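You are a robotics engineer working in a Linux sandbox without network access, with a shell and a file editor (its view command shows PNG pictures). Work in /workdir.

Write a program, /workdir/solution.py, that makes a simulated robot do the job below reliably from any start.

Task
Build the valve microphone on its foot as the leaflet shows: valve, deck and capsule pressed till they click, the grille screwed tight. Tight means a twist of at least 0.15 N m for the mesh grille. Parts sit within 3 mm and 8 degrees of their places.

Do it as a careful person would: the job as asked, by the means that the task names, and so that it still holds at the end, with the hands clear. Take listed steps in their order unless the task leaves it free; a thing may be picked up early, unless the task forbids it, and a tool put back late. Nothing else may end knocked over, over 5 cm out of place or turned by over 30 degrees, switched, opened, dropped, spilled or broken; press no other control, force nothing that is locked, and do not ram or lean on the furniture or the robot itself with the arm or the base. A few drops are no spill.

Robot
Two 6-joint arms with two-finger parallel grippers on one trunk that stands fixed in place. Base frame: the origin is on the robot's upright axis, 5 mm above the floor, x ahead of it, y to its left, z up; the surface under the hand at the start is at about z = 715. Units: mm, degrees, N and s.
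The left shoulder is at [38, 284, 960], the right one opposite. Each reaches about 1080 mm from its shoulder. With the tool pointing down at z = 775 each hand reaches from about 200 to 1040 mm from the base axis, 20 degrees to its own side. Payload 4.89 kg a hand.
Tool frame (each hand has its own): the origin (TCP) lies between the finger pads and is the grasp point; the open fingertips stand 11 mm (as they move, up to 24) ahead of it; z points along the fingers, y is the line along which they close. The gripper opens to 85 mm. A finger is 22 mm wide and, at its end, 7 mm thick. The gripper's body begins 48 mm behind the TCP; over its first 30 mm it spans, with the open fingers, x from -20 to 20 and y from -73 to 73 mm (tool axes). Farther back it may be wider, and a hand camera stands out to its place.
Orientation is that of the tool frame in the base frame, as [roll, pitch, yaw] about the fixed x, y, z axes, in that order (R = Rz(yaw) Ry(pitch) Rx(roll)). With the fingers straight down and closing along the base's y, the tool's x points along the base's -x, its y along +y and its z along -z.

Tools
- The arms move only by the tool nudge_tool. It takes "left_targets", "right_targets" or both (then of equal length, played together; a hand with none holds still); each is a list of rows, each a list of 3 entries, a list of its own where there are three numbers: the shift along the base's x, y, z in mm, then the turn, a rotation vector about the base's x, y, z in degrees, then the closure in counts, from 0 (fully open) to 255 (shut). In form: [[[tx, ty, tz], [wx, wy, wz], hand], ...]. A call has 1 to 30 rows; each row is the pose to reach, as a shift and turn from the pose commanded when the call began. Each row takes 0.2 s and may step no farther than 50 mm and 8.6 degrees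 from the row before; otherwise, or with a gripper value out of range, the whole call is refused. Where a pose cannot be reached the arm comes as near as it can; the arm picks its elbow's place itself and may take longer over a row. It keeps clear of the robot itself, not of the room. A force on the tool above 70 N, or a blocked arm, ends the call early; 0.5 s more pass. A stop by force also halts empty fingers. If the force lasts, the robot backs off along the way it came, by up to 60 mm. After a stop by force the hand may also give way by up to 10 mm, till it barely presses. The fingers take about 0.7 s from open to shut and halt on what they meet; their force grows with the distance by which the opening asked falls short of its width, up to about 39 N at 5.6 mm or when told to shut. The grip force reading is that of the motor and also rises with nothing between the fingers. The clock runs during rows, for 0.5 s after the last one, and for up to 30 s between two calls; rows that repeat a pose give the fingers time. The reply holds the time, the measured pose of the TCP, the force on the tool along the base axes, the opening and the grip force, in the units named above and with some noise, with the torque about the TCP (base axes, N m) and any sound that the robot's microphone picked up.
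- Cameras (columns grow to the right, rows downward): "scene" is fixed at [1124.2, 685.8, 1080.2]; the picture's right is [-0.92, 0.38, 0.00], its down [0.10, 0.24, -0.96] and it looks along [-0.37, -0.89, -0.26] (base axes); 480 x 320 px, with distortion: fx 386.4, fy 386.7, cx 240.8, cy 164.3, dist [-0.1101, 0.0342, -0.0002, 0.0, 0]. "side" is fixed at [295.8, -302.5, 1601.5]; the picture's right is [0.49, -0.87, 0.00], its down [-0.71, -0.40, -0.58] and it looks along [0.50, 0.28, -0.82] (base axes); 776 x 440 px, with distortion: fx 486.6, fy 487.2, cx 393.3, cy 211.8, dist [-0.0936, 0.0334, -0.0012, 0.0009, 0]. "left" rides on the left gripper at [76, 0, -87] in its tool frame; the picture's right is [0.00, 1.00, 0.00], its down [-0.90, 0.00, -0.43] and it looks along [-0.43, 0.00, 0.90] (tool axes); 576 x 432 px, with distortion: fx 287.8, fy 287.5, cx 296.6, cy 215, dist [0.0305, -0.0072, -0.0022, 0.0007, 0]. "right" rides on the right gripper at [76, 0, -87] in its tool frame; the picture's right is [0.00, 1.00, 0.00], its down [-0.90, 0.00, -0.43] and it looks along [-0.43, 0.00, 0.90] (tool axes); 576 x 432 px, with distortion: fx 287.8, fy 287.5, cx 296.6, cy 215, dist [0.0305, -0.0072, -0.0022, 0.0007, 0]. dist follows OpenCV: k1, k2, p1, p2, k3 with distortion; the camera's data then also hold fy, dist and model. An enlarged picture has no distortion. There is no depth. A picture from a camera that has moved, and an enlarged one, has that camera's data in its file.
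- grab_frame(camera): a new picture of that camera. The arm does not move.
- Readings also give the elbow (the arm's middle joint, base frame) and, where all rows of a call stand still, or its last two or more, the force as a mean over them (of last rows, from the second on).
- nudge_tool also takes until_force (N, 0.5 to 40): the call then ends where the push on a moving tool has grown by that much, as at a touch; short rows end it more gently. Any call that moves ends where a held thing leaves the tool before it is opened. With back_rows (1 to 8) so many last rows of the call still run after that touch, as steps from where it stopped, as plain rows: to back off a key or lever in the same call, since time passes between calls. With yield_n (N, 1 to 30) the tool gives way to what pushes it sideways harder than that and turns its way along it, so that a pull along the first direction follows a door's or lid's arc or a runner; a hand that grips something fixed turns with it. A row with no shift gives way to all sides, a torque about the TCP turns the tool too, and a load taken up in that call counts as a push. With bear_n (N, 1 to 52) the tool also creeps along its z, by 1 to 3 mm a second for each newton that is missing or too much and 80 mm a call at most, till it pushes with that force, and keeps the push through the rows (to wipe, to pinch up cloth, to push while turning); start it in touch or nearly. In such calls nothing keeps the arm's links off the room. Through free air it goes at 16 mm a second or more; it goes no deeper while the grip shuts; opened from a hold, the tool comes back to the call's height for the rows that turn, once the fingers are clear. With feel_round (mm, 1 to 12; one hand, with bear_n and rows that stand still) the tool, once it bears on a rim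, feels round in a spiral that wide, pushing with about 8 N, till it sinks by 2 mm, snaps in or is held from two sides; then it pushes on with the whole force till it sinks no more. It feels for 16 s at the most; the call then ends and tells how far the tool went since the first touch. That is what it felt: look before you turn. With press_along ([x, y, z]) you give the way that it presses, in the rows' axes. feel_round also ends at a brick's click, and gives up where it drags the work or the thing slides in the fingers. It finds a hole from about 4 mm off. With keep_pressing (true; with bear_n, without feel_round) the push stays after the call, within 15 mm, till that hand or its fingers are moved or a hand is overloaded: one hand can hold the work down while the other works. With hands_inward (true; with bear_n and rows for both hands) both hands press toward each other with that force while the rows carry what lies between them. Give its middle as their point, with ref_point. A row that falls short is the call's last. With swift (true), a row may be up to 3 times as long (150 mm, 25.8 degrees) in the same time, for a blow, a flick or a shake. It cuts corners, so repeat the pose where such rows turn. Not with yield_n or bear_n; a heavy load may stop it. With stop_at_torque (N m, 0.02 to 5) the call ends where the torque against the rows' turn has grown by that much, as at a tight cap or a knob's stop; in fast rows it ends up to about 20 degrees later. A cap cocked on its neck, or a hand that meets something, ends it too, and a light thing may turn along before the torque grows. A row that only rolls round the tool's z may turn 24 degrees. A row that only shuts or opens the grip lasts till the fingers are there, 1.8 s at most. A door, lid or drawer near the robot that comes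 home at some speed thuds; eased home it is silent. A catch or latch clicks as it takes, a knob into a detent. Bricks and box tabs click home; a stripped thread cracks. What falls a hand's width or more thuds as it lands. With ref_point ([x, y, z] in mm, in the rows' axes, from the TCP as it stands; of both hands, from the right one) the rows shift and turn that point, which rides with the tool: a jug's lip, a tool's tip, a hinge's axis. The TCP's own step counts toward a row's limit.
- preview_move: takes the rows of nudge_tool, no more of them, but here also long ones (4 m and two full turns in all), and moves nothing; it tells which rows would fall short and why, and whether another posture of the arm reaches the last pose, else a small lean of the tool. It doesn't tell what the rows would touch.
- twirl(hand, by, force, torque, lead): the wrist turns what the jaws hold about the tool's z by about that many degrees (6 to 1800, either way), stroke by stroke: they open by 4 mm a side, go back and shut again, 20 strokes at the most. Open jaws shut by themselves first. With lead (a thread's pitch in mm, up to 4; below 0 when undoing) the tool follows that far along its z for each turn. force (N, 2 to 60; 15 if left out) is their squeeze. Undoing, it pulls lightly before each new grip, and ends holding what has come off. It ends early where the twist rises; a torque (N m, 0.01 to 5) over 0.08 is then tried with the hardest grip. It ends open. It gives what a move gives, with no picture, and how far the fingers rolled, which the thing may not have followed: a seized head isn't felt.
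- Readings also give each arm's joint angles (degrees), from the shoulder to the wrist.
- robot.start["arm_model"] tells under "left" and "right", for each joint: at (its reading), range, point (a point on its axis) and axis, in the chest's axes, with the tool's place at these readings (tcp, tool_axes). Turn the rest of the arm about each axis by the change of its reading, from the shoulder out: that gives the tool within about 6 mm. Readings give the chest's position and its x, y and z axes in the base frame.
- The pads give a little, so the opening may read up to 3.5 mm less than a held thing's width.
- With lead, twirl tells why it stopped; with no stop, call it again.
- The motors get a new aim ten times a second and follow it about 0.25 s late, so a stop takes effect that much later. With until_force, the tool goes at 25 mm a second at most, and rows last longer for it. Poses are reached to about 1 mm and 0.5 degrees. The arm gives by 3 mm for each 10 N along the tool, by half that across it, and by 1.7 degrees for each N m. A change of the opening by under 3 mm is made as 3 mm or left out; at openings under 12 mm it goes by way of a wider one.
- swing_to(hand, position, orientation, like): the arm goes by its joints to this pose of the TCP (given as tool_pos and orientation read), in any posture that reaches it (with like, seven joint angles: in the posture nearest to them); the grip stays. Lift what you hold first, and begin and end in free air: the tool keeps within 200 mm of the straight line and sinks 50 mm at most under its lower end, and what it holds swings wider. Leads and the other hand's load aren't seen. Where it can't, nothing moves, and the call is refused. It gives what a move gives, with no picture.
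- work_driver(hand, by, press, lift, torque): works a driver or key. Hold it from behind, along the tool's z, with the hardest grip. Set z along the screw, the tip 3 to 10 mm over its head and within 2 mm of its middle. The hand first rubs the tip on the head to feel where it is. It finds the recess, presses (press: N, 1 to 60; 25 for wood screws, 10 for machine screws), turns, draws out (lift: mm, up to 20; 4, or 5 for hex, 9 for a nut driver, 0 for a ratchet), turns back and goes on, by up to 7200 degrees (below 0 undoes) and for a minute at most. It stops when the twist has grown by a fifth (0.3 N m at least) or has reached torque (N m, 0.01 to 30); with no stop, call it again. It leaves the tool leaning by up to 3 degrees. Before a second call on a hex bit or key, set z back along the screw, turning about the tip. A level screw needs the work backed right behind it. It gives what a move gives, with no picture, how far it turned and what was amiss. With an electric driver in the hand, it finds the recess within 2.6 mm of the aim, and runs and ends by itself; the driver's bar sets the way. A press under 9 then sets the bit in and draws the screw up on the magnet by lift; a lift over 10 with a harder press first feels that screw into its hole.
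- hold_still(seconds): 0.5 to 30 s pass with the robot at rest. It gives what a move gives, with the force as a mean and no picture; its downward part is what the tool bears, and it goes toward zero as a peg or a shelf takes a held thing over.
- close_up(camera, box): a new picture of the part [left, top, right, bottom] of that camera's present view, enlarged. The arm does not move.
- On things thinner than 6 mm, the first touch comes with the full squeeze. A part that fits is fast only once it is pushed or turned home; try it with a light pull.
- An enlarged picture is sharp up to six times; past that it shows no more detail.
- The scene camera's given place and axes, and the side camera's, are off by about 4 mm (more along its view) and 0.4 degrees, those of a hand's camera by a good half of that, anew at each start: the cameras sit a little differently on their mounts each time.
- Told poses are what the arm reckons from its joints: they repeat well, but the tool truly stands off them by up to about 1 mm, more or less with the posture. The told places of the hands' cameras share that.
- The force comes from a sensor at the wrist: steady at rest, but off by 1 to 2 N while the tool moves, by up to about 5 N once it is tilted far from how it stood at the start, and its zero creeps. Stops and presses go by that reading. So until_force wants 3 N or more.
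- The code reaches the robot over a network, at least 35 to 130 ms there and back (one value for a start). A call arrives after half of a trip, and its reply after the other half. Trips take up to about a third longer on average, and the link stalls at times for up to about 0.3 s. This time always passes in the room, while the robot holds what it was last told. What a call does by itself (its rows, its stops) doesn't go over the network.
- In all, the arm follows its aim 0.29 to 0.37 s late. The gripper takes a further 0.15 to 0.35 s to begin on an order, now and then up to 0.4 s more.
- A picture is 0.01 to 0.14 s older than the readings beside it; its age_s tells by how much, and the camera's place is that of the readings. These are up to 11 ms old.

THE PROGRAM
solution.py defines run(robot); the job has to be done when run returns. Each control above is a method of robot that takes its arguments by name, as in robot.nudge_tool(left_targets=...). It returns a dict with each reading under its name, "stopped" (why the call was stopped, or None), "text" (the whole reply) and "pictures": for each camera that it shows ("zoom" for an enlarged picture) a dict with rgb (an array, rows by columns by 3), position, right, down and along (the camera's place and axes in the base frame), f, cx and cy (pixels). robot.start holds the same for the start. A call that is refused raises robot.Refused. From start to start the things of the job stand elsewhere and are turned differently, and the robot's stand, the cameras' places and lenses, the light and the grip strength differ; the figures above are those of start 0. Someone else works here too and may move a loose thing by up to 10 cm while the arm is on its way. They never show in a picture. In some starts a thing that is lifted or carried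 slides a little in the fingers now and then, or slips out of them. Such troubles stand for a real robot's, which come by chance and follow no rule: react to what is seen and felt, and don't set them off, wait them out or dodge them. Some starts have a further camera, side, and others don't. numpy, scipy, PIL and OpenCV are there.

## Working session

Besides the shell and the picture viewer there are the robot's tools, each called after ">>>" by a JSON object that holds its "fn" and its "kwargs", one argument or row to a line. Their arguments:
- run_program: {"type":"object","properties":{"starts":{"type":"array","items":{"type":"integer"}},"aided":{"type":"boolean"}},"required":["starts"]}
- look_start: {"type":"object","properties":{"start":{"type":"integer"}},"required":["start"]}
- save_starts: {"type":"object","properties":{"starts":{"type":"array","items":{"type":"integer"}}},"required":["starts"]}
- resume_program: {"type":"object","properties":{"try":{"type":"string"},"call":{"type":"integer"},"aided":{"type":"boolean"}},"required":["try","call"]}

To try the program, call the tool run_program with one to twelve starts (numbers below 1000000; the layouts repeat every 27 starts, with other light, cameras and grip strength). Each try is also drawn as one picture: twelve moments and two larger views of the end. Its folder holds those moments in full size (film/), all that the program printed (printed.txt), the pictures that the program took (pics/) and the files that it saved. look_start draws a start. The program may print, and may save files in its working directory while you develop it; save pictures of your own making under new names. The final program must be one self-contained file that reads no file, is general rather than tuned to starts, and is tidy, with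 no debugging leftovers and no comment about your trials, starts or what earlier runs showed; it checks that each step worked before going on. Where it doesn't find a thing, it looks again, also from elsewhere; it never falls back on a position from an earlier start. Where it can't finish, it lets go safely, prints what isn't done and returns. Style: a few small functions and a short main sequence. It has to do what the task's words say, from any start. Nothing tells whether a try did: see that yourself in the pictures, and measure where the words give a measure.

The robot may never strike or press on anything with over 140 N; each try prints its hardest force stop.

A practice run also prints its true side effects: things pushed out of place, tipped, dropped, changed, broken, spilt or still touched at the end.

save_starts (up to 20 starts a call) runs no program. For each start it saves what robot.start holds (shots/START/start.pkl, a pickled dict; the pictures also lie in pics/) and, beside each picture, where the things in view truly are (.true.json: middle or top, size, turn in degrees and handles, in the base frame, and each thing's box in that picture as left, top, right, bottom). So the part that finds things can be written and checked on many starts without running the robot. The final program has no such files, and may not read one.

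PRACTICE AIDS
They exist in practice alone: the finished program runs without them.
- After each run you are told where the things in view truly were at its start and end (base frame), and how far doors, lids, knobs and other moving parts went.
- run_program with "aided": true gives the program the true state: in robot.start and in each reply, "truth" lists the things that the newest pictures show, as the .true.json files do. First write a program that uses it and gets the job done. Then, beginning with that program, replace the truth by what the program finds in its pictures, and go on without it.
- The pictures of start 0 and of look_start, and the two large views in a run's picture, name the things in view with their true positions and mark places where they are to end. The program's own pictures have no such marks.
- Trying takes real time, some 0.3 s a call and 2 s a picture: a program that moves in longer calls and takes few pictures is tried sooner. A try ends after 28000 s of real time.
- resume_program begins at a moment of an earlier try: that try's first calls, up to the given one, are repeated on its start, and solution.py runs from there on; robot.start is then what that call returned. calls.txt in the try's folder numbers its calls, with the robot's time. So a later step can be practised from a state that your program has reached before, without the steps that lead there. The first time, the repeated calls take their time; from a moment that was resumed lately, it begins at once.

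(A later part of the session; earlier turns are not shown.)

```bash
cd /workdir && cat src/p1_base.py src/p2_shapes.py
```

```text
import collections
import contextlib
import copy
import functools
import itertools
import re

import cv2
import numpy as np
from numpy.linalg import inv, norm
from scipy import ndimage
from scipy.spatial import cKDTree
from scipy.spatial.transform import Rotation


class Trouble(Exception):
    """A step did not work."""


class NoWay(Trouble):
    """A move could not be planned."""


class Lost(Trouble):
    """A part is not where it was thought to be."""


# ---------------------------------------------------------------- poses (4 x 4, mm, degrees)

def frame(position=(0, 0, 0), axes=np.eye(3)):
    pose = np.eye(4)
    pose[:3, :3], pose[:3, 3] = axes, position
    return pose


def shift(x=0, y=0, z=0):
    return frame((x, y, z))


def turn(x=0, y=0, z=0):
    return frame(axes=Rotation.from_rotvec((x, y, z), degrees=True).as_matrix())


def step(six):
    return shift(*six[:3]) @ turn(*six[3:6])


def apply(pose, points):
    return points @ np.swapaxes(pose[..., :3, :3], -1, -2) + pose[..., None, :3, 3]


def unit(v):
    return v / (norm(v, axis=-1, keepdims=True) + 1e-12)


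def bearing(v):
    return np.degrees(np.arctan2(v[1], v[0]))


def difference(start, goal):
    """The shift and the rotation vector, in base axes, that lead from start to goal."""
    rotation = Rotation.from_matrix(goal[:3, :3] @ start[:3, :3].T)
    return goal[:3, 3] - start[:3, 3], rotation.as_rotvec(degrees=True)


def between(start, goal, mm=45, degrees=8):
    """Poses on the straight way to goal, without start."""
    move, rotation = difference(start, goal)
    n = int(np.ceil(max(norm(move) / mm, norm(rotation) / degrees, 1)))
    return [frame(start[:3, 3] + move * k, turn(*rotation * k)[:3, :3] @ start[:3, :3])
            for k in np.arange(1, n + 1) / n]


DOWN = turn(y=180)
UP = np.array([0, 0, 1.0])


# ---------------------------------------------------------------- the arms

SIDES = {'left': 1, 'right': -1}
UPPER_ARM, FOREARM, WRIST_STEP, WRIST_SIDE, HAND_LENGTH = 425, 392, 100, 134, 242
JOINT_RANGE = np.array([[-160, -85, 15, -55, 25, -166], [160, 105, 156, 260, 155, 166]])


def arm_base(side):
    return np.array([60, 420 * side, 960.0])


def arm_plane(heading):
    zero = np.zeros_like(heading)
    return (np.stack([np.cos(heading), np.sin(heading), zero], -1),
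            np.stack([-np.sin(heading), np.cos(heading), zero], -1))


def dot(a, b):
    return (a * b).sum(-1)


def joints_for(side, poses, leeway=0):
    """Joint angles that reach the tool poses, NaN where none do."""
    x, y, z, at = (poses[..., :3, k] for k in range(4))
    wrist = at - HAND_LENGTH * z - arm_base(side)
    with np.errstate(invalid='ignore'):
        heading = (np.arctan2(wrist[..., 1], wrist[..., 0])
                   + side * np.arcsin(WRIST_SIDE / norm(wrist[..., :2], axis=-1)))
        ahead, across = arm_plane(heading)
        link = unit(np.cross(z, across))
        out, up = dot(wrist - WRIST_STEP * link, ahead), (wrist - WRIST_STEP * link)[..., 2]
        elbow = np.arccos((out ** 2 + up ** 2 - UPPER_ARM ** 2 - FOREARM ** 2) / (2 * UPPER_ARM * FOREARM))
        lift = np.arctan2(out, up) - np.arctan2(FOREARM * np.sin(elbow), UPPER_ARM + FOREARM * np.cos(elbow))
        q = np.degrees(np.stack([
            -side * heading, lift, elbow, lift + elbow + np.arctan2(link[..., 2], dot(link, ahead)),
            np.arccos(side * dot(z, across)), np.arctan2(-side * dot(y, link), -dot(x, link))], -1))
        within = ((q >= JOINT_RANGE[0] - leeway) & (q <= JOINT_RANGE[1] + leeway)).all(-1, keepdims=True)
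    return np.where(within, q, np.nan)


def chain(side, joints):
    """The tool poses at these joint angles, and the two ends of each of the arm's links."""
    q = np.radians(np.moveaxis(joints, -1, 0))[..., None]
    ahead, across = arm_plane(-side * q[0, ..., 0])
    inward = -side * across
    base = arm_base(side) + 0 * ahead
    elbow = base + UPPER_ARM * (np.sin(q[1]) * ahead + np.cos(q[1]) * UP)
    end = elbow + FOREARM * (np.sin(q[1] + q[2]) * ahead + np.cos(q[1] + q[2]) * UP)
    link = np.cos(q[3] - q[1] - q[2]) * ahead + np.sin(q[3] - q[1] - q[2]) * UP
    wrist = end + WRIST_STEP * link + WRIST_SIDE * inward
    z = side * np.cos(q[4]) * across + np.sin(q[4]) * np.cross(across, link)
    x = -np.cos(q[5]) * link + side * np.sin(q[5]) * np.cross(z, link)
    poses = np.zeros(z.shape[:-1] + (4, 4))
    poses[..., :3, :] = np.stack([x, np.cross(z, x), z, wrist + HAND_LENGTH * z], -1)
    poses[..., 3, 3] = 1
    return poses, [(base + 138 * inward, elbow + 138 * inward), (elbow + 147 * inward, elbow + 27 * inward),
                   (elbow + 7 * inward, end + 7 * inward), (end - 13 * inward, end + WRIST_SIDE * inward),
                   (wrist - 120 * link, wrist), (wrist - 20 * z, wrist + 110 * z)]


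def fingertip(width):
    """How far the fingertips stand ahead of the TCP at this opening."""
    return np.sqrt(57.15 ** 2 - (width / 2 - 4.9) ** 2) - 32.04


def camera_pose(picture):
    axes = np.array([picture[k] for k in ('right', 'down', 'along')], float).T
    return frame(picture['position'], Rotation.from_matrix(axes).as_matrix())


def lens_matrix(picture):
    return np.array([[picture['f'], 0, picture['cx']], [0, picture['f'], picture['cy']], [0, 0, 1]])


def unhindered(reply):
    if reply['stopped']:
        raise Trouble(reply['stopped'])


class Arm:
    """An arm with its camera; part is what it holds, and held the pose of that in the tool frame."""

    def __init__(self, robot, name):
        self.robot, self.name, self.side = robot, name, SIDES[name]
        self.closure, self.opening, self.clicks_owed = 0, 85, 0
        self.part = self.held = self.gripped = None
        self.read(robot.start)
        self.lens = robot.start['pictures'][name]
        self.eye = self.told_eye = inv(self.pose) @ camera_pose(self.lens)

    def call(self, tool, **arguments):
        try:
            return getattr(self.robot, tool)(**arguments)
        except self.robot.Refused as refusal:
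            raise Trouble('%s was refused: %s' % (tool, refusal)) from None

    def read(self, reply):
        axes = Rotation.from_euler('xyz', reply[self.name + '_orientation'], degrees=True).as_matrix()
        self.stand(frame(reply[self.name + '_tool_pos'], axes))
        self.width = reply[self.name + '_width']
        self.force = np.array(reply[self.name + '_contact_force'])
        self.torque = np.array(reply[self.name + '_wrist_torque'])
        heard = ''.join(re.findall('heard:.*', reply['text']))
        self.clicks_owed += heard.count('pop') - heard.count('snap') - heard.count('click')
        if self.part and ('left the tool' in (reply['stopped'] or '') or self.width < 4):
            name, self.part = self.part.name, None
            raise Lost('the %s slipped out of the fingers' % name)
        return reply

    def stand(self, pose):
        self.pose = pose
        if self.part:
            self.part.pose = pose @ self.held

    @property
    def joints(self):
        return joints_for(self.side, self.pose, leeway=30)

    def follow(self, poses, degrees=8.5, **options):
        """Go through the poses, up to the first stop; gives the last reply."""
        while True:
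            poses = between(self.pose, poses[0], 49, degrees) + list(poses[1:])
            rows = [[*(v.tolist() for v in difference(self.pose, pose)), self.closure] for pose in poses[:30]]
            reply, poses = self.read(self.call('nudge_tool', **{self.name + '_targets': rows}, **options)), poses[30:]
            if reply['stopped'] or not poses:
                return reply

    def move(self, goal, mm=45, **options):
        return self.follow(between(self.pose, goal, mm), **options)

    def go(self, goal, mm=45, **options):
        """A straight move on which nothing should be met."""
        unhindered(self.move(goal, mm, **options))

    def ease(self, goal, **options):
        """Come down on the goal in rows that are short enough to leave no lag, yet not skipped."""
        poses = between(self.pose, shift(z=5) @ goal, 12) if self.pose[2, 3] > goal[2, 3] + 7 else []
        unhindered(self.follow(poses + [shift(z=2.4) @ goal, goal], **options))

    def bear(self, poses, force, **options):
        """Go through the poses while pushing down with this force."""
        return self.follow(poses, bear_n=force, press_along=[0, 0, -1], **options)

    def open_to(self, width):
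        self.closure = int(np.clip(round((85 - width) * 3), 0, 255))
        return self.follow([self.pose])

    def photograph(self, box):
        picture = self.call('close_up', camera=self.name, box=[int(v) for v in box])['pictures']['zoom']
        self.stand(camera_pose(picture) @ inv(self.told_eye))
        return View(picture['rgb'], lens_matrix(picture), self.pose, self.eye)

    def look(self, point=None, radius=None):
        """An undistorted picture of the whole view, or of so much round a point."""
        size = np.array(self.lens['rgb'].shape[1::-1])
        middle, half = size / 2, size / 2
        if point is not None:
            seen = lens_matrix(self.lens) @ apply(inv(self.pose @ self.eye), np.array([point]))[0]
            half = half * np.clip(2 * radius * self.lens['f'] / seen[2] / size[1], 1 / 6, 1)
            middle = np.clip(seen[:2] / seen[2], half, size - half)
        return self.photograph([*(middle - half), *(middle + half)])

    def look_closely(self):
        """The view above the fingers at three times the size, put together from enlarged pictures."""
        whole, size = self.look(), np.array(self.lens['rgb'].shape[1::-1])
        enlarge, shape = np.diag([3.0, 3, 1]), (3 * whole.size[0], 2 * whole.size[1])
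        rgb = cv2.warpAffine(whole.rgb, enlarge[:2], shape, borderMode=cv2.BORDER_REPLICATE)
        for corner in itertools.product((0, 0.32, 0.64), (0, 0.32)):
            tile = self.photograph([*(size * corner), *(size * np.add(corner, 0.36))])
            warp = (enlarge @ whole.matrix @ inv(tile.matrix))[:2]
            inside = cv2.warpAffine(np.ones(tile.size[::-1], 'u1'), warp, shape, flags=cv2.INTER_NEAREST) > 0
            patch = cv2.warpAffine(tile.rgb, warp, shape, borderMode=cv2.BORDER_REPLICATE)[inside]
            rgb[inside] = np.minimum(patch * (rgb[inside].mean(0) / patch.mean(0)), 255)
        return View(rgb, enlarge @ whole.matrix, self.pose, self.eye)


# ---------------------------------------------------------------- the parts' shapes

# Each part is a few turned bodies at nominal size, upright as it is built in: (x of the body's axis,
# whether it is opaque, profile). A profile lists (radius, height, 1 for a sharp edge).
RODS = (15.2, -15.2)
BODIES = {
    'foot': [(0, True, [(0, 0, 0), (57.9, 0, 1), (57.9, 10.85, 1), (14, 17, 0), (11.5, 17, 0), (11.5, 38, 0),
                        (24, 38, 1), (24, 44.06, 1), (20.18, 44.06, 1), (20.18, 49.33, 1), (12.59, 49.33, 1),
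                        (12.59, 56.96, 1), (11.17, 56.96, 1), (11.17, 49.33, 1), (0, 49.33, 0)]),
             *[(x, True, [(0, 49, 0), (2.11, 49, 0), (2.11, 133.02, 1), (1.29, 134.1, 1), (0, 134.1, 0)])
               for x in RODS]],
    'can': [(0, True, [(0, 0, 0), (9.6, 0, 1), (10.54, 1.1, 1), (10.54, 21.5, 1), (9.6, 22.6, 1), (6.91, 22.6, 1),
                       (0, 22.6, 0)])],
    'card': [(0, True, [(0, 0, 0), (19.67, 0, 1), (19.67, 2.82, 1), (11.8, 2.82, 1), (11.8, 13.89, 1),
                        (9.11, 13.89, 1), (9.11, 2.82, 1), (0, 2.82, 0)]),
             *[(x, False, [(2.65, 2.82, 1)]) for x in RODS]],
    'valve': [(0, True, [(0, 0, 0), (8, 0, 0), (8.93, 1.1, 1), (8.93, 12.1, 1), (5.44, 12.1, 0), (5.44, 35, 0),
                         (7.78, 35, 0), (7.78, 37.45, 1), (0, 37.45, 0)]),
              (0, False, [(0, 13, 0), (8.9, 13, 0), (8.9, 37, 0), (7, 42, 0), (0, 44.8, 0)])],
    'deck': [(0, True, [(0, 0, 0), (19.75, 0, 1), (19.75, 9.73, 1), (19.75, 17.65, 1), (5.18, 17.65, 1),
                        (5.18, 9.73, 1), (0, 9.73, 0)]),
             *[(x, False, [(2.5, 0, 1)]) for x in RODS]],
    'capsule': [(0, True, [(0, 0, 0), (3.9, 0, 1), (4.95, 1.1, 1), (4.95, 7.4, 1), (14.95, 7.4, 1),
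                           (14.95, 18.15, 1), (13.97, 19.3, 1), (11.34, 19.3, 1), (0, 19.3, 0)])],
    'ring': [(0, True, [(20.6, 0, 1), (24.2, 0, 1), (24.2, 9.8, 1), (20.6, 9.8, 1), (20.6, 0, 0)])],
    'tube': [(0, True, [(20.6, 0, 1), (24, 0, 1), (24, 83.5, 1), (20.6, 83.5, 1), (20.6, 0, 0)])],
    'grille': [(0, True, [(20, 0, 1), (24.28, 0, 1), (24.28, 10.2, 1), (24.28, 39.7, 1), (21.95, 45.4, 1),
                          (12, 49.6, 0), (0, 50, 0), (0, 42, 0), (20, 42, 0), (20, 0, 0)])],
    'foam': [(0, True, [(24.8, 0, 1), (29.47, 0, 1), (29.47, 35.8, 1), (27, 43.8, 0), (18.9, 49.8, 0), (0, 52, 0),
                        (0, 36, 0), (24.8, 36, 0), (24.8, 0, 0)])],
    'holder': [(0, True, [(6, 0, 0), (12, 0, 1), (12, 9.5, 1), (6, 9.5, 1), (6, 0, 0)])],
}

# The leaflet's steps: how high above the foot's sole each part sits, and how high it begins to be guided.
SEATS = {'can': (49.6, 57), 'card': (72.2, 134.1), 'valve': (75.5, 85.8), 'deck': (128.9, 134.1),
         'capsule': (140.3, 146.8), 'ring': (44.4, 146.8), 'tube': (54.3, 146.8), 'grille': (139, 147),
         'foam': (153, 189)}
CLICKING = ('valve', 'deck', 'capsule')
KEYED = ('card', 'deck')
REVERSIBLE = ('ring', 'tube')


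class Lathe:
    """One turned body."""

    def __init__(self, x, opaque, profile, size, raised=0):
        self.x, self.opaque, self.profile = x * size, opaque, np.add(profile, (0, raised, 0)) * (size, size, 1)
        corners = (self.profile[:, :2] + (0, 100)) * 4
        section = cv2.fillPoly(np.zeros((1400, 680), np.uint8), [np.round(corners * 8).astype(np.int32)], 1, shift=3)
        self.field = (cv2.distanceTransform(1 - section, cv2.DIST_L2, 5)
                      - cv2.distanceTransform(section, cv2.DIST_L2, 5) + section) / 4
        self.circles = self.sweep([(r, z, a, 0, 0, 1) for r, z, sharp in self.profile if sharp
                                   for a in np.linspace(0, 2 * np.pi, int(np.clip(4 * r, 20, 80)), False)])

    def distance(self, points):
        """From the surface, below zero inside; about 100 for all that is far away."""
        row = np.clip(points[..., 2] * 4 + 400.5, 0, 1399).astype(int)
        column = np.minimum(np.hypot(points[..., 0] - self.x, points[..., 1]) * 4 + 0.5, 679).astype(int)
        return self.field[row, column]

    def sweep(self, rows):
        """Points and directions from rows of radius, height, angle and the rates at which these change."""
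        r, z, a, dr, dz, around = np.reshape(rows, (-1, 6)).T
        cos, sin = np.cos(a), np.sin(a)
        return np.stack([np.transpose([self.x + r * cos, r * sin, z]),
                         unit(np.transpose([dr * cos - around * sin, dr * sin + around * cos, dz]))], 1)

    def outline(self, eye):
        """Points and directions along the sharp edges, and along the contour as seen from eye."""
        rows = []
        distance, facing = np.hypot(eye[0] - self.x, eye[1]), np.arctan2(eye[1], eye[0] - self.x)
        for (r, z, _), (dr, dz, _) in zip(self.profile.tolist(), np.diff(self.profile, axis=0).tolist()):
            if dz > 1.5 and abs(r + dr / dz * (eye[2] - z)) < distance:
                aside, n = np.arccos((r + dr / dz * (eye[2] - z)) / distance), min(int(dz / 1.5) + 1, 30)
                rows += [(r + (k + 0.5) / n * dr, z + (k + 0.5) / n * dz, facing + a, dr, dz, 0)
                         for a in (aside, -aside) for k in range(n)]
        return np.vstack([self.circles, self.sweep(rows)])


class Part:
    """A thing of the job: its shape, and its pose (under its middle, z along its axis) once that is known."""

    def __init__(self, name, size, pose=None, built=()):
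        self.name, self.size, self.pose, self.swell = name, size, pose, 0
        self.built, self.spin_known = built, False
        self.bodies = [Lathe(*body, size) for body in BODIES[name]]
        self.bodies += [Lathe(*body, size, SEATS[other][0]) for other in built for body in BODIES[other]]
        corners = np.vstack([body.profile[:, :2] for body in self.bodies])
        self.radius, self.height = corners.max(0)
        self.reach = np.hypot(self.radius, self.height / 2)
        self.rim = np.array([(r * np.cos(a), r * np.sin(a), z) for r, z in self.bodies[0].profile[:, :2] if r
                             for a in np.arange(16) * np.pi / 8])

    @property
    def middle(self):
        return self.pose[:3, 3] + self.pose[:3, 2] * self.height / 2

    def distance(self, points):
        local = apply(inv(self.pose), points)
        return np.min([body.distance(local) for body in self.bodies], 0)

    def hides(self, points, eye):
        """Which points the part hides from eye; both are given in its own frame."""
        way = unit(eye - points)
        nearest = dot(UP * self.height / 2 - points, way)
        depth = np.linspace(np.maximum(nearest - self.reach, 0.7), np.maximum(nearest + self.reach, 0.7),
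                            int(self.reach) + 10)
        ray = points + depth[..., None] * way
        return np.any([(body.distance(ray) < -0.2).any(0) for body in self.bodies if body.opaque], 0)

    def edges(self, eye, most):
        """At most so many points on the edges that show from eye, all in the part's own frame."""
        edges = np.vstack([body.outline(eye) for body in self.bodies])
        edges = edges[::len(edges) // most + 1]
        return edges[~self.hides(edges[:, 0], eye)]


def pad_edges(side):
    """Edges of a fully open finger's pad that its camera sees, in the tool frame."""
    lines = np.array([[(-10.69, 42.5, 6), (-10.69, 42.5, -22)], [(-6, 42.5, 11), (6, 42.5, 11)],
                      [(9.7, 44, 9.72), (9.7, 49, 9.72)], [(10.69, 49.42, 6), (10.69, 49.42, -24)],
                      [(10.69, 44.38, 6), (10.69, 44.38, -24)], [(10.69, 44.5, -25.89), (10.69, 49, -25.89)]])
    return np.array([(a + k * (b - a), unit(b - a)) for a, b in lines * (1, side, 1) for k in np.linspace(0, 1, 14)])


@functools.lru_cache(maxsize=None)
def hand_balls(width):
    """The hand at this opening as balls (x, y, z, radius) in the tool frame."""
    half, tip = width / 2, fingertip(width)
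    knuckle = 54 + width / 8
    bars = [(7.5, (half + 3.5, tip - 3.5), (half + 3.5, tip - 34), 3.5),
            (5.5, (half + 6, tip - 11), (half + 6, tip - 36), 5.7),
            (8, (half + 10, tip - 42), (half + 10, tip - 42), 7.5),
            (14, (half + 7, tip - 46), (13, -72), 6.5),
            (5, (half + 16, tip - 45), (knuckle, -52), 10.5),
            (5, (knuckle, -52), (knuckle - 5, -78), 11),
            (5, (knuckle - 5, -78), (30, -80), 11),
            (14, (3, -55), (14, -55), 7)]
    balls = [(x, side * y, z, r) for wide, a, b, r in bars for side in (1, -1)
             for x in np.linspace(-wide, wide, int(2 * wide / r / 1.3) + 2)
             for y, z in np.linspace(a, b, int(norm(np.subtract(a, b)) / r / 1.1) + 1)]
    body = [(0, 0, -80, 26), (0, 0, -103, 40), (0, 0, -130, 44), (45, 0, -118, 12), (60, 0, -110, 12)]
    camera = [(x, y, z, 14) for x, z in ((73, -100), (86, -94)) for y in (-4, 4)]
    return np.array(balls + body + camera)
```

```bash
cd /workdir && cat src/p3_fit.py src/p6_find.py src/p7_survey.py
```

```text
# ---------------------------------------------------------------- fitting shapes to pictures

class View:
    """An undistorted picture of a hand's camera."""

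    def __init__(self, rgb, matrix, tool, eye):
        self.rgb, self.matrix, self.tool, self.eye = rgb, matrix, tool, eye
        self.f, self.centre, self.size = matrix[0, 0], matrix[:2, 2], np.array(rgb.shape[1::-1])

    @property
    def pose(self):
        return self.tool @ self.eye

    def tone(self):
        return cv2.GaussianBlur(np.sqrt(self.rgb.astype('f4') + 8), (0, 0), 1.0)

    def pixels(self, seen):
        return self.centre + self.f * seen[..., :2] / seen[..., 2:]

    def shows(self, pixels, margin=3):
        return ((pixels > margin) & (pixels < self.size - 1 - margin)).all(-1)

    def trace(self, relative, edges):
        """Pixels and normals of the edges of a model with this pose relative to the camera."""
        pixels = self.pixels(apply(relative, edges[:, 0]))
        along = unit(self.pixels(apply(relative, edges[:, 0] + 0.1 * edges[:, 1])) - pixels)
        return pixels, along[:, ::-1] * (1, -1)

    def grain(self, blur):
        """How strong the edges are and which way they run, as a vector of twice their angle."""
        dx, dy = cv2.Sobel(self.tone, -1, 1, 0) / 8, cv2.Sobel(self.tone, -1, 0, 1) / 8
        xx, yy, xy = dot(dx, dx), dot(dy, dy), dot(dx, dy)
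        return cv2.GaussianBlur(np.dstack([xx - yy, 2 * xy]) / (xx + yy + 0.15 ** 2)[..., None], (0, 0), blur)

    def sketch(self):
        """The grain, blurred so that an edge counts from a millimetre or two away."""
        return self.grain(max(1.3, self.f / 400))

    def match(self, pose, edges, moves):
        """How well edges with this pose lie on those of the picture, after each of the moves."""
        relative = inv(self.pose) @ pose
        nu, nv = self.trace(relative, edges)[1].T
        seen = apply(relative, edges[:, 0]).astype('f4') + (moves @ self.pose[:3, :3]).astype('f4')[:, None]
        pixels = np.float32(self.f) / np.maximum(seen[..., 2:], 1) * seen[..., :2] + self.centre.astype('f4')
        grain = cv2.remap(self.sketch, pixels, None, cv2.INTER_NEAREST)
        return grain.reshape(len(moves), -1) @ np.c_[nu * nu - nv * nv, 2 * nu * nv].astype('f4').ravel()

    def best_shift(self, pixels, normals, reach):
        """The shift of at most reach pixels that lays a traced outline best on the picture's edges."""
        reach, shown = int(reach), self.shows(pixels)
        (u, v), (nu, nv) = np.round(pixels[shown]).astype(int).T, normals[shown].T
        stencil = np.zeros((*self.rgb.shape[:2], 2), 'f4')
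        np.add.at(stencil, (v, u), np.c_[nu * nu - nv * nv, 2 * nu * nv])
        grain = cv2.copyMakeBorder(self.grain(2), reach, reach, reach, reach, cv2.BORDER_CONSTANT)
        return np.array(cv2.minMaxLoc(cv2.matchTemplate(grain, stencil, cv2.TM_CCORR))[3]) - reach

    def snap(self, pixels, normals, reach):
        """For each point, the distance along its normal to the likeliest edge, and that edge's strength."""
        t = np.arange(-int(2.5 * reach) - 3, int(2.5 * reach) + 4.0)
        lines = pixels[:, None] + normals[:, None] * t[:, None]
        tone = sum(cv2.remap(self.tone, (lines + k * normals[:, None, ::-1] * (1, -1)).astype('f4'), None,
                             cv2.INTER_LINEAR, borderMode=cv2.BORDER_REPLICATE) for k in (-1.5, 0, 1.5))
        slope = norm(tone[:, 2:] - tone[:, :-2], axis=2) / 6
        before, peak, after, t = slope[:, :-2], slope[:, 1:-1], slope[:, 2:], t[2:-2]
        strength = (peak >= before) * (peak > after) * peak ** 2 / (peak ** 2 + 0.25 ** 2)
        best = np.arange(len(pixels)), (strength * np.exp(-0.5 * (t / reach) ** 2)).argmax(1)
        exact = 0.5 * (before - after)[best] / np.minimum((before - 2 * peak + after)[best], -1e-6)
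        return t[best[1]] + np.clip(exact, -1, 1), strength[best] * self.shows(pixels)


def solve(errors, x, weights, spread, tolerance):
    """A few robust Gauss-Newton steps that make errors(x) small; spread is what x may plausibly be."""
    for _ in range(3):
        error = errors(x)
        slopes = np.array([(errors(x + d) - error) / 1e-3 for d in np.eye(len(x)) * 1e-3])
        weighted = slopes * weights / (1 + (error / tolerance) ** 2)
        x = x - np.linalg.solve(weighted @ slopes.T + np.diag(spread ** -2.0), weighted @ error + x / spread ** 2)
    return x


def align(sights, place, spread, slack=0, reaches=(0.8, 0.5, 0.3, 0.2)):
    """Find the parameters x that lay the models' edges on those of the pictures.

    sights lists (view, edges) and place(x) each model's pose relative to that camera. The models may
    be up to slack mm off at first. Gives x, and for each sight the share of its edges that are found.
    """
    spread = np.array(spread, float)
    x = np.zeros(len(spread))
    for reach in ([slack] if slack else []) + list(reaches):
        marks, weights, found = [], [], []
        for (view, edges), relative in zip(sights, place(x)):
            pixels, normals = view.trace(relative, edges)
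            per_mm = view.f / np.median(apply(relative, edges[:, 0])[:, 2])
            if reach is slack:
                offset, strength = normals @ view.best_shift(pixels, normals, slack * per_mm), view.shows(pixels)
            else:
                offset, strength = view.snap(pixels, normals, max(reach * per_mm, 1.3))
            marks.append((pixels + normals * offset[:, None], normals))
            weights.append(strength * min(1, 100 / len(edges)) * (0.1 if reach is slack else 3))
            found.append((strength * (abs(offset) < max(0.25 * per_mm, 1.2))).sum() / max(view.shows(pixels).sum(), 1))

        def errors(x):
            return np.concatenate([dot(view.pixels(apply(relative, edges[:, 0])) - mark, normals) for
                                   (view, edges), relative, (mark, normals) in zip(sights, place(x), marks)])
        x = solve(errors, x, np.concatenate(weights), spread, 50 if reach is slack else 0.6 + 2 * reach)
    return x, np.array(found)


def grown(percent):
    return np.diag([1 + percent / 100] * 3 + [1])


def behind(eye, points, centres, radii):
    """Which points the balls hide from eye."""
    along = unit(points - eye) @ (centres - eye).T
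    nearest = np.clip(along, 0, norm(points - eye, axis=1)[:, None])
    return (dot(centres - eye, centres - eye) - 2 * nearest * along + nearest ** 2 < radii ** 2).any(1)


def visible_edges(part, view, hiders=(), width=None, most=999):
    """The part's edges that neither the hiders nor the view's own fingers, at this opening, hide."""
    eye = view.pose[:3, 3]
    edges = part.edges(apply(inv(part.pose), eye[None])[0], most)
    points = apply(part.pose, edges[:, 0])
    shown = view.shows(view.pixels(apply(inv(view.pose), points)), -20)
    for other in hiders:
        if other.name != part.name and behind(eye, part.middle[None], other.middle[None], other.reach + part.reach):
            shown &= ~other.hides(apply(inv(other.pose), points), apply(inv(other.pose), eye[None])[0])
    if width is not None:
        balls = hand_balls(round(width))[:-9]
        shown &= ~behind(eye, points, apply(view.tool, balls[:, :3]), balls[:, 3])
    return edges[shown]


def locate(part, views, spread, axes=np.eye(3), hiders=(), width=None, **search):
    """Correct the part's pose from the views; spread tells how far it may shift along and turn about the axes.

    Gives the share of its edges that the pictures bear out.
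    """
    pivot, start = frame(part.middle, axes), part.pose
    sights = [(view, visible_edges(part, view, hiders, width)) for view in views]
    sights = [sight for sight in sights if len(sight[1]) > 10]
    if not sights:
        return 0
    cameras, rest = np.array([inv(view.pose) @ pivot for view, _ in sights]), inv(pivot) @ start
    x, found = align(sights, lambda x: cameras @ (step(x) @ grown(part.swell + x[6]) @ rest), spread, **search)
    part.pose, part.swell = pivot @ step(x) @ rest, part.swell + x[6]
    return found.mean()


def calibrate_by_pads(arm):
    """Find how the hand's camera truly sits, from the open fingers' pads."""
    arm.open_to(85)
    arm.pad_sights = [(arm.look(apply(arm.pose, np.array([[0, 46 * side, -8]]))[0], 27), pad_edges(side))
                      for side in (1, -1)]
    x, found = align(arm.pad_sights, lambda x: [inv(arm.told_eye @ step(x))] * 2, [2, 2, 2, 0.25, 0.25, 0.25], 7)
    arm.eye = arm.told_eye @ step(x)
    return found.mean()


def calibrate_on_foot(arm, foot, views):
    """Fit the camera's mount, the foot's pose and the parts' size to views from several sides."""
    sights = [(view, visible_edges(foot, view, width=85)) for view in views] + arm.pad_sights
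    tools = np.array([inv(view.tool) @ foot.pose for view in views])

    def place(x):
        eye = inv(arm.eye @ step(x[:6]))
        return [*(eye @ tools @ step(x[6:12]) @ grown(x[12])), eye, eye]
    x, found = align(sights, place, [1, 1, 1, 0.3, 0.3, 0.3, 3, 3, 3, 0.1, 0.1, 3, 2], reaches=(1.5, 1, 0.6, 0.4, 0.3, 0.3))
    arm.eye = arm.eye @ step(x[:6])
    for view in views:
        view.eye = arm.eye
    return Part('foot', foot.size * (1 + x[12] / 100), foot.pose @ step(x[6:12])), found.mean()


# ---------------------------------------------------------------- finding things

UPRIGHT = [turn()]
LEANING = [turn(z=angle) @ turn(y=tilt) for tilt in (15, 30, 162) for angle in range(0, 360, 45)]
TOPPLED = [turn(y=180)] + [turn(z=angle) @ turn(y=90) for angle in range(0, 360, 24)]

# Hue, how far it may be off, and the least and the most saturation.
COLOURS = {'can': (18, 18, 0.4, 1), 'card': (120, 45, 0.2, 1), 'capsule': (220, 25, 0.4, 1), 'deck': (42, 17, 0.25, 1),
           'ring': (0, 16, 0.45, 1), 'foam': (22, 18, 0.55, 1), 'tube': (35, 25, 0.1, 0.6), 'grille': (25, 35, 0, 0.7),
           'valve': (0, 180, 0, 0.4), 'holder': (0, 180, 0, 0.4)}


def grid(half, spacing):
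    """Level shifts in a square."""
    steps = np.arange(-half, half + 1e-6, spacing)
    return np.stack(np.meshgrid(steps, steps, [0]), -1).reshape(-1, 3)


def placed(part, pose):
    part = copy.copy(part)
    part.pose = pose
    return part


def slide(part, views, moves=np.zeros((1, 3)), hiders=()):
    """The part after the move with which it matches the views best.

    Its score tells how well its edges match on average, its evidence how many of them match.
    """
    total, count = np.zeros(len(moves)), 0
    for view in views:
        if view.shows(view.pixels(apply(inv(view.pose), part.middle[None])))[0]:
            edges = visible_edges(part, view, hiders, most=170 if len(moves) > 20 else 999)
            if len(edges) > 10:
                total, count = total + view.match(part.pose, edges, moves), count + len(edges)
    part = placed(part, shift(*moves[total.argmax()]) @ part.pose)
    part.score, part.evidence = total.max() / (count + 80), total.max() - 0.25 * count
    return part


def best(parts, count):
    return sorted(parts, key=lambda part: -part.score)[:count]


def spun(part, views, hiders=()):
    """A part with two rods or holes, turned about its axis to match the views."""
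    return best([slide(placed(part, part.pose @ turn(z=angle)), views, grid(1.5, 1.5), hiders)
                 for angle in range(0, 180, 6)], 1)[0]


def likely_feet(views, places):
    """Fits of the foot, of any size, near these places, the likeliest first."""
    moves, feet = np.vstack([grid(40, 3.2) + UP * z for z in (-5, 3)]), []
    for foot in best([slide(placed(foot, frame(place)), views, moves)
                      for foot in [Part('foot', size) for size in (0.94, 1, 1.06)] for place in places], 8):
        foot = spun(foot, views)
        locate(foot, views, [5, 5, 8, 0.1, 0.1, 8, 4], width=85, reaches=(4, 3, 2, 1.4, 1, 0.7))
        pose = foot.pose @ shift(z=-foot.swell * foot.height / 200)
        feet.append(slide(Part('foot', foot.size * (1 + foot.swell / 100), pose), views))
    return best(feet, 8)


def find_board(foot, views):
    """The pose of the middle of the board under the foot, and half its length and width."""
    distances = np.arange(70, 330)
    rim = np.array([((x, y, 0), (0, 1, 0)) for x in (-6, 0) for y in range(-80, 81, 5)], float)
    lines = np.array([sum(view.match(pose @ shift(150), rim, np.outer(distances - 150, pose[:3, 0])) for view in views)
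                      for pose in (foot.pose @ turn(z=angle) for angle in range(360))]).reshape(4, 90, -1)
    angle = lines.max(2).sum(0).argmax()
    ahead, back = distances[lines[:, angle].argmax(1)].reshape(2, 2)
    half = (ahead + back) / 2
    return foot.pose @ turn(z=angle) @ shift(*(ahead - back) / 2) @ turn(z=90 * half.argmax()), np.sort(half)[::-1]


def hue_share(part, views):
    """How much of the part's surface shows the colour that it should have."""
    hue, tolerance, least, most = COLOURS[part.name]
    samples = []
    for view in views:
        pixels = view.pixels(apply(inv(view.pose) @ part.pose, part.rim * (0.9, 0.9, 0.96) + UP * 0.02 * part.height))
        u, v = pixels[view.shows(pixels)].astype(int).T
        samples += list(view.rgb[v, u])
    h, s, _ = cv2.cvtColor(np.float32([samples + [(0, 0, 0)]]) / 255, cv2.COLOR_RGB2HSV)[0].T
    return np.mean((abs((h - hue + 180) % 360 - 180) <= tolerance) & (s >= least) & (s <= most))


def guesses(world, part, views, places, postures, moves):
    """For each place and posture, the best match of the part as it would rest nearby."""
    foot, others = world.foot, world.others(part)
    for place in places:
        spots = place + moves
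        spots[:, 2] = world.level(spots) + 14 * (norm((spots - foot.middle)[:, :2], axis=1) < foot.radius)
        for other in others:
            spots = spots[norm((spots - other.middle)[:, :2], axis=1) > (25 if other is foot else other.radius + 5)]
        for posture in postures if len(spots) else ():
            pose = frame(axes=world.board[0][:3, :3]) @ posture @ shift(z=-part.height / 2)
            pose = shift(*place[:2], world.table - apply(pose, part.rim)[:, 2].min()) @ pose
            yield slide(placed(part, pose), views, spots - (*place[:2], world.table), others if len(places) < 5 else ())


def likeliest(world, part, views, places, postures):
    """Seek the part in these postures round the places, then in all postures where it seems to be."""
    rough = best(guesses(world, part, views, places, postures, grid(49, 2.8)), 3)
    near = [guess.middle for guess in rough if guess.score > 0.8 * rough[0].score] or places[:1]
    postures = UPRIGHT + LEANING + TOPPLED + [turn(z=12) @ posture for posture in TOPPLED[1:]]
    fits = best(guesses(world, part, views, near, postures, grid(16, 2)), 8)
    if part.name == world.to_do[0]:
        fits.append(slide(placed(part, seats(world, part)[0]), views, np.outer(np.arange(0, 100, 1.5), UP), [world.foot]))
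    for fit in fits:
        locate(fit, views, [4, 4, 3, 8, 8, 0.01, 0.3], fit.pose[:3, :3], world.others(part), reaches=(2, 1.3, 0.8, 0.5))
    fits = [slide(fit, views, hiders=world.others(part)) for fit in fits]
    for fit in fits:
        fit.score += 0.3 * min(hue_share(fit, views), 0.4)
    return max(fits, key=lambda fit: (fit.score > best(fits, 1)[0].score - 0.04, fit.evidence))


def recognise(world, names, views, places):
    """Seek these parts round the places, and enter those that are found."""
    for postures, enough in ((UPRIGHT, 0.55), (UPRIGHT + LEANING[8:16:2] + TOPPLED, 0.45)):
        def seek(name):
            return likeliest(world, Part(name, world.size), views, places, postures)
        fits = [seek(name) for name in names if name not in world.parts]
        while fits and best(fits, 1)[0].score > enough:
            fit, *fits = best(fits, len(fits))
            if any(norm((fit.middle - other.middle)[:2]) < other.radius for other in world.others(fit)[1:]):
                fits.append(seek(fit.name))
            else:
                world.parts[fit.name] = fit


# ---------------------------------------------------------------- the survey

def scan(world, arm, spread=50):
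    """Measure what the hand's camera sees, by two small moves toward the other arm and upward."""
    start, views = arm.pose, [arm.look()]
    across = start[:3, 1] * np.sign(start[:3, 1] @ (-0.5, -arm.side, 0))
    for move in (across, across / 2 - 0.9 * (start @ arm.eye)[:3, 1]):
        arm.go(shift(*move * spread) @ start)
        views.append(arm.look())
    world.scans.append(Scan(views, world.arms))
    arm.go(start)


def redraw(world):
    """Map what the scans show besides the known parts."""
    for seen, part in itertools.product(world.scans, world.parts.values()):
        seen.points = seen.points[part.distance(seen.points) > 30]
    points = cloud(world.scans)
    if world.board is None:
        world.table = table_height(points)
    world.clutter = Clutter(points, world.table, world.scans)


def map_bench(world):
    """Look round with the wrists alone; then let the arm with more room look at what towers over the bench."""
    for arm in world.arms:
        home = arm.joints
        looks = [(*home[:3], home[1] + home[2] + raised, 90 + inward, -rolled)
                 for raised, inward, rolled in ((0, 0, 0), (22, 10, 20), (45, 42, 35))]
        for _ in visit(world, arm, chain(arm.side, np.array(looks))[0]):
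            scan(world, arm)
        travel(world, arm, chain(arm.side, home)[0])
    redraw(world)
    towers = world.clutter.towers
    if len(towers):
        gaps = np.array([norm(towers - chain(arm.side, arm.joints)[1][2][1][:2], axis=1) for arm in world.arms])
        arm, tower = world.arms[gaps.min(1).argmax()], towers[gaps.min(0).argmin()]
        for _ in visit(world, arm, viewpoints(world, arm, np.r_[tower, 1200], (480, 560, 640), 2, (70, 85), (0,), 90)):
            scan(world, arm, 65)
        redraw(world)


def park(world, arm, point):
    """Draw the arm back to where it has room, and is out of the other arm's way to the point."""
    poses = np.array([frame((x, arm.side * y, z)) @ DOWN for x in (260, 320, 400, 480) for y in range(50, 501, 50)
                      for z in (1100, 1200) if norm((x, y) - arm_base(1)[:2]) > 255])
    joints, way = joints_for(arm.side, poses), np.linspace(arm_base(-arm.side), point, 30)[:, None, :2]
    merit = (6 * np.minimum(world.clearance(arm, joints, ignore=SIDES), 80)
             + np.minimum(norm(poses[:, :2, 3] - way, axis=2).min(0), 500)
             - 0.2 * norm(poses[:, :3, 3] - arm.pose[:3, 3], axis=1) - np.nan_to_num(abs(joints - arm.joints)[:, 0]))
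    if not any(norm(np.concatenate(difference(arm.pose, pose))) < 5 for pose in poses[merit > merit.max() - 40]):
        next(visit(world, arm, poses[np.argsort(-merit)[:12]]), None)


def views_of(world, arm, point, radius, distances, count, room=35):
    """Enlarged pictures of what lies round a point, from several sides."""
    return [arm.look(point, radius) for _ in visit(world, arm, viewpoints(world, arm, point, distances, count, room=room))]


def find_foot(world):
    """Find the foot, choose the arm that builds on it, and measure the foot and that arm's camera together."""
    views = [seen.view for seen in world.scans if seen.view.pose[2, 2] < -0.5]
    places = grid(480, 80) + (780, 0, world.table + 14)
    for foot in likely_feet(views, places[abs(places[:, 0] - 780) < 250]):
        for arm in world.arms:
            park(world, arm, foot.middle)
        arm = max(world.arms, key=lambda arm: len(viewpoints(world, arm, foot.middle, [290], 999)) + 6 * arm.side)
        views = views_of(world, arm, foot.middle, 100, [290], 4)
        if len(views) > 2 and locate(foot, views, [5, 5, 5, 0.01, 0.01, 3, 0.01], width=85, slack=15, reaches=(2, 1)):
            foot = spun(foot, views)
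            eye = arm.eye
            for _ in range(2):
                foot, support = calibrate_on_foot(arm, foot, views)
            if support > 0.6:
                world.parts['foot'], world.builder, world.size = foot, arm, foot.size
                return
            arm.eye = eye
    raise Trouble('the foot was not found')


def seek_foot(world, arm):
    """Find the foot again after it has been moved."""
    foot = world.foot
    views = views_of(world, arm, foot.middle, 190, [400], 3)
    moves = grid(130, 2.6)
    moves[:, 2] = world.level(foot.middle + moves) - foot.pose[2, 3]
    foot = spun(slide(foot, views, moves), views)
    views = views_of(world, arm, foot.middle, foot.reach + 10, (290, 340), 3)
    locate(foot, views, [5, 5, 2, 0.01, 0.01, 3, 0.01], width=arm.width, slack=8, reaches=(2, 1))
    foot = spun(foot, views)
    if locate(foot, views, [2, 2, 1, 0.01, 0.01, 3, 0.01], width=arm.width) < 0.45:
        raise Trouble('the foot was not found again')
    world.parts['foot'] = foot


def find_parts(world, wanted, near=None):
    """Seek the wanted parts near a point, then over the board, then farther round."""
    foot, builder, views = world.foot, world.builder, []
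    middle = world.board[0] if world.board else foot.pose
    rounds = [(builder, [(-140, 0, 0), (150, 0, 0)], 3, 200),
              (builder, [(-260, -150, 0), (-260, 150, 0), (280, 150, 0), (280, -150, 0)], 2, 400),
              (world.partner(builder), [(-200, 0, 0), (200, 0, 0)], 3, 400)]
    if near is not None:
        rounds.insert(0, (builder, apply(inv(middle), near[None]) * (1, 1, 0), 3, None))
    for arm, spots, count, margin in rounds:
        park(world, world.partner(arm), foot.middle)
        for spot in apply(middle, np.array(spots)):
            views += [arm.look_closely() for _ in visit(world, arm, viewpoints(world, arm, spot, [400], count))]
        if world.board is None:
            world.board, world.table = find_board(foot, views), foot.pose[2, 3] - BOARD_THICKNESS
        if margin:
            names, places = world.to_do + ['holder'], foot.pose[:3, 3] + grid(600, 100)
            places = places[world.beyond_board(places) < margin]
        else:
            names, places = wanted, near + grid(100, 100)
        known = {name: world.parts.pop(name) for name in names if name in world.parts}
        recognise(world, names, views, places)
        missing = [name for name in wanted if name not in world.parts]
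        world.parts.update({name: part for name, part in known.items() if name not in world.parts})
        if not missing:
            break
    redraw(world)
    return not missing


def survey(world):
    for arm in world.arms:
        calibrate_by_pads(arm)
    map_bench(world)
    find_foot(world)
    find_parts(world, SEATS)
    pose, half = world.board
    known = [*apply(pose, grid(1, 2) * (*half, 0)), *(part.middle for part in world.parts.values())]
    world.ground = cv2.convexHull(np.float32(known)[:, :2].copy())
```

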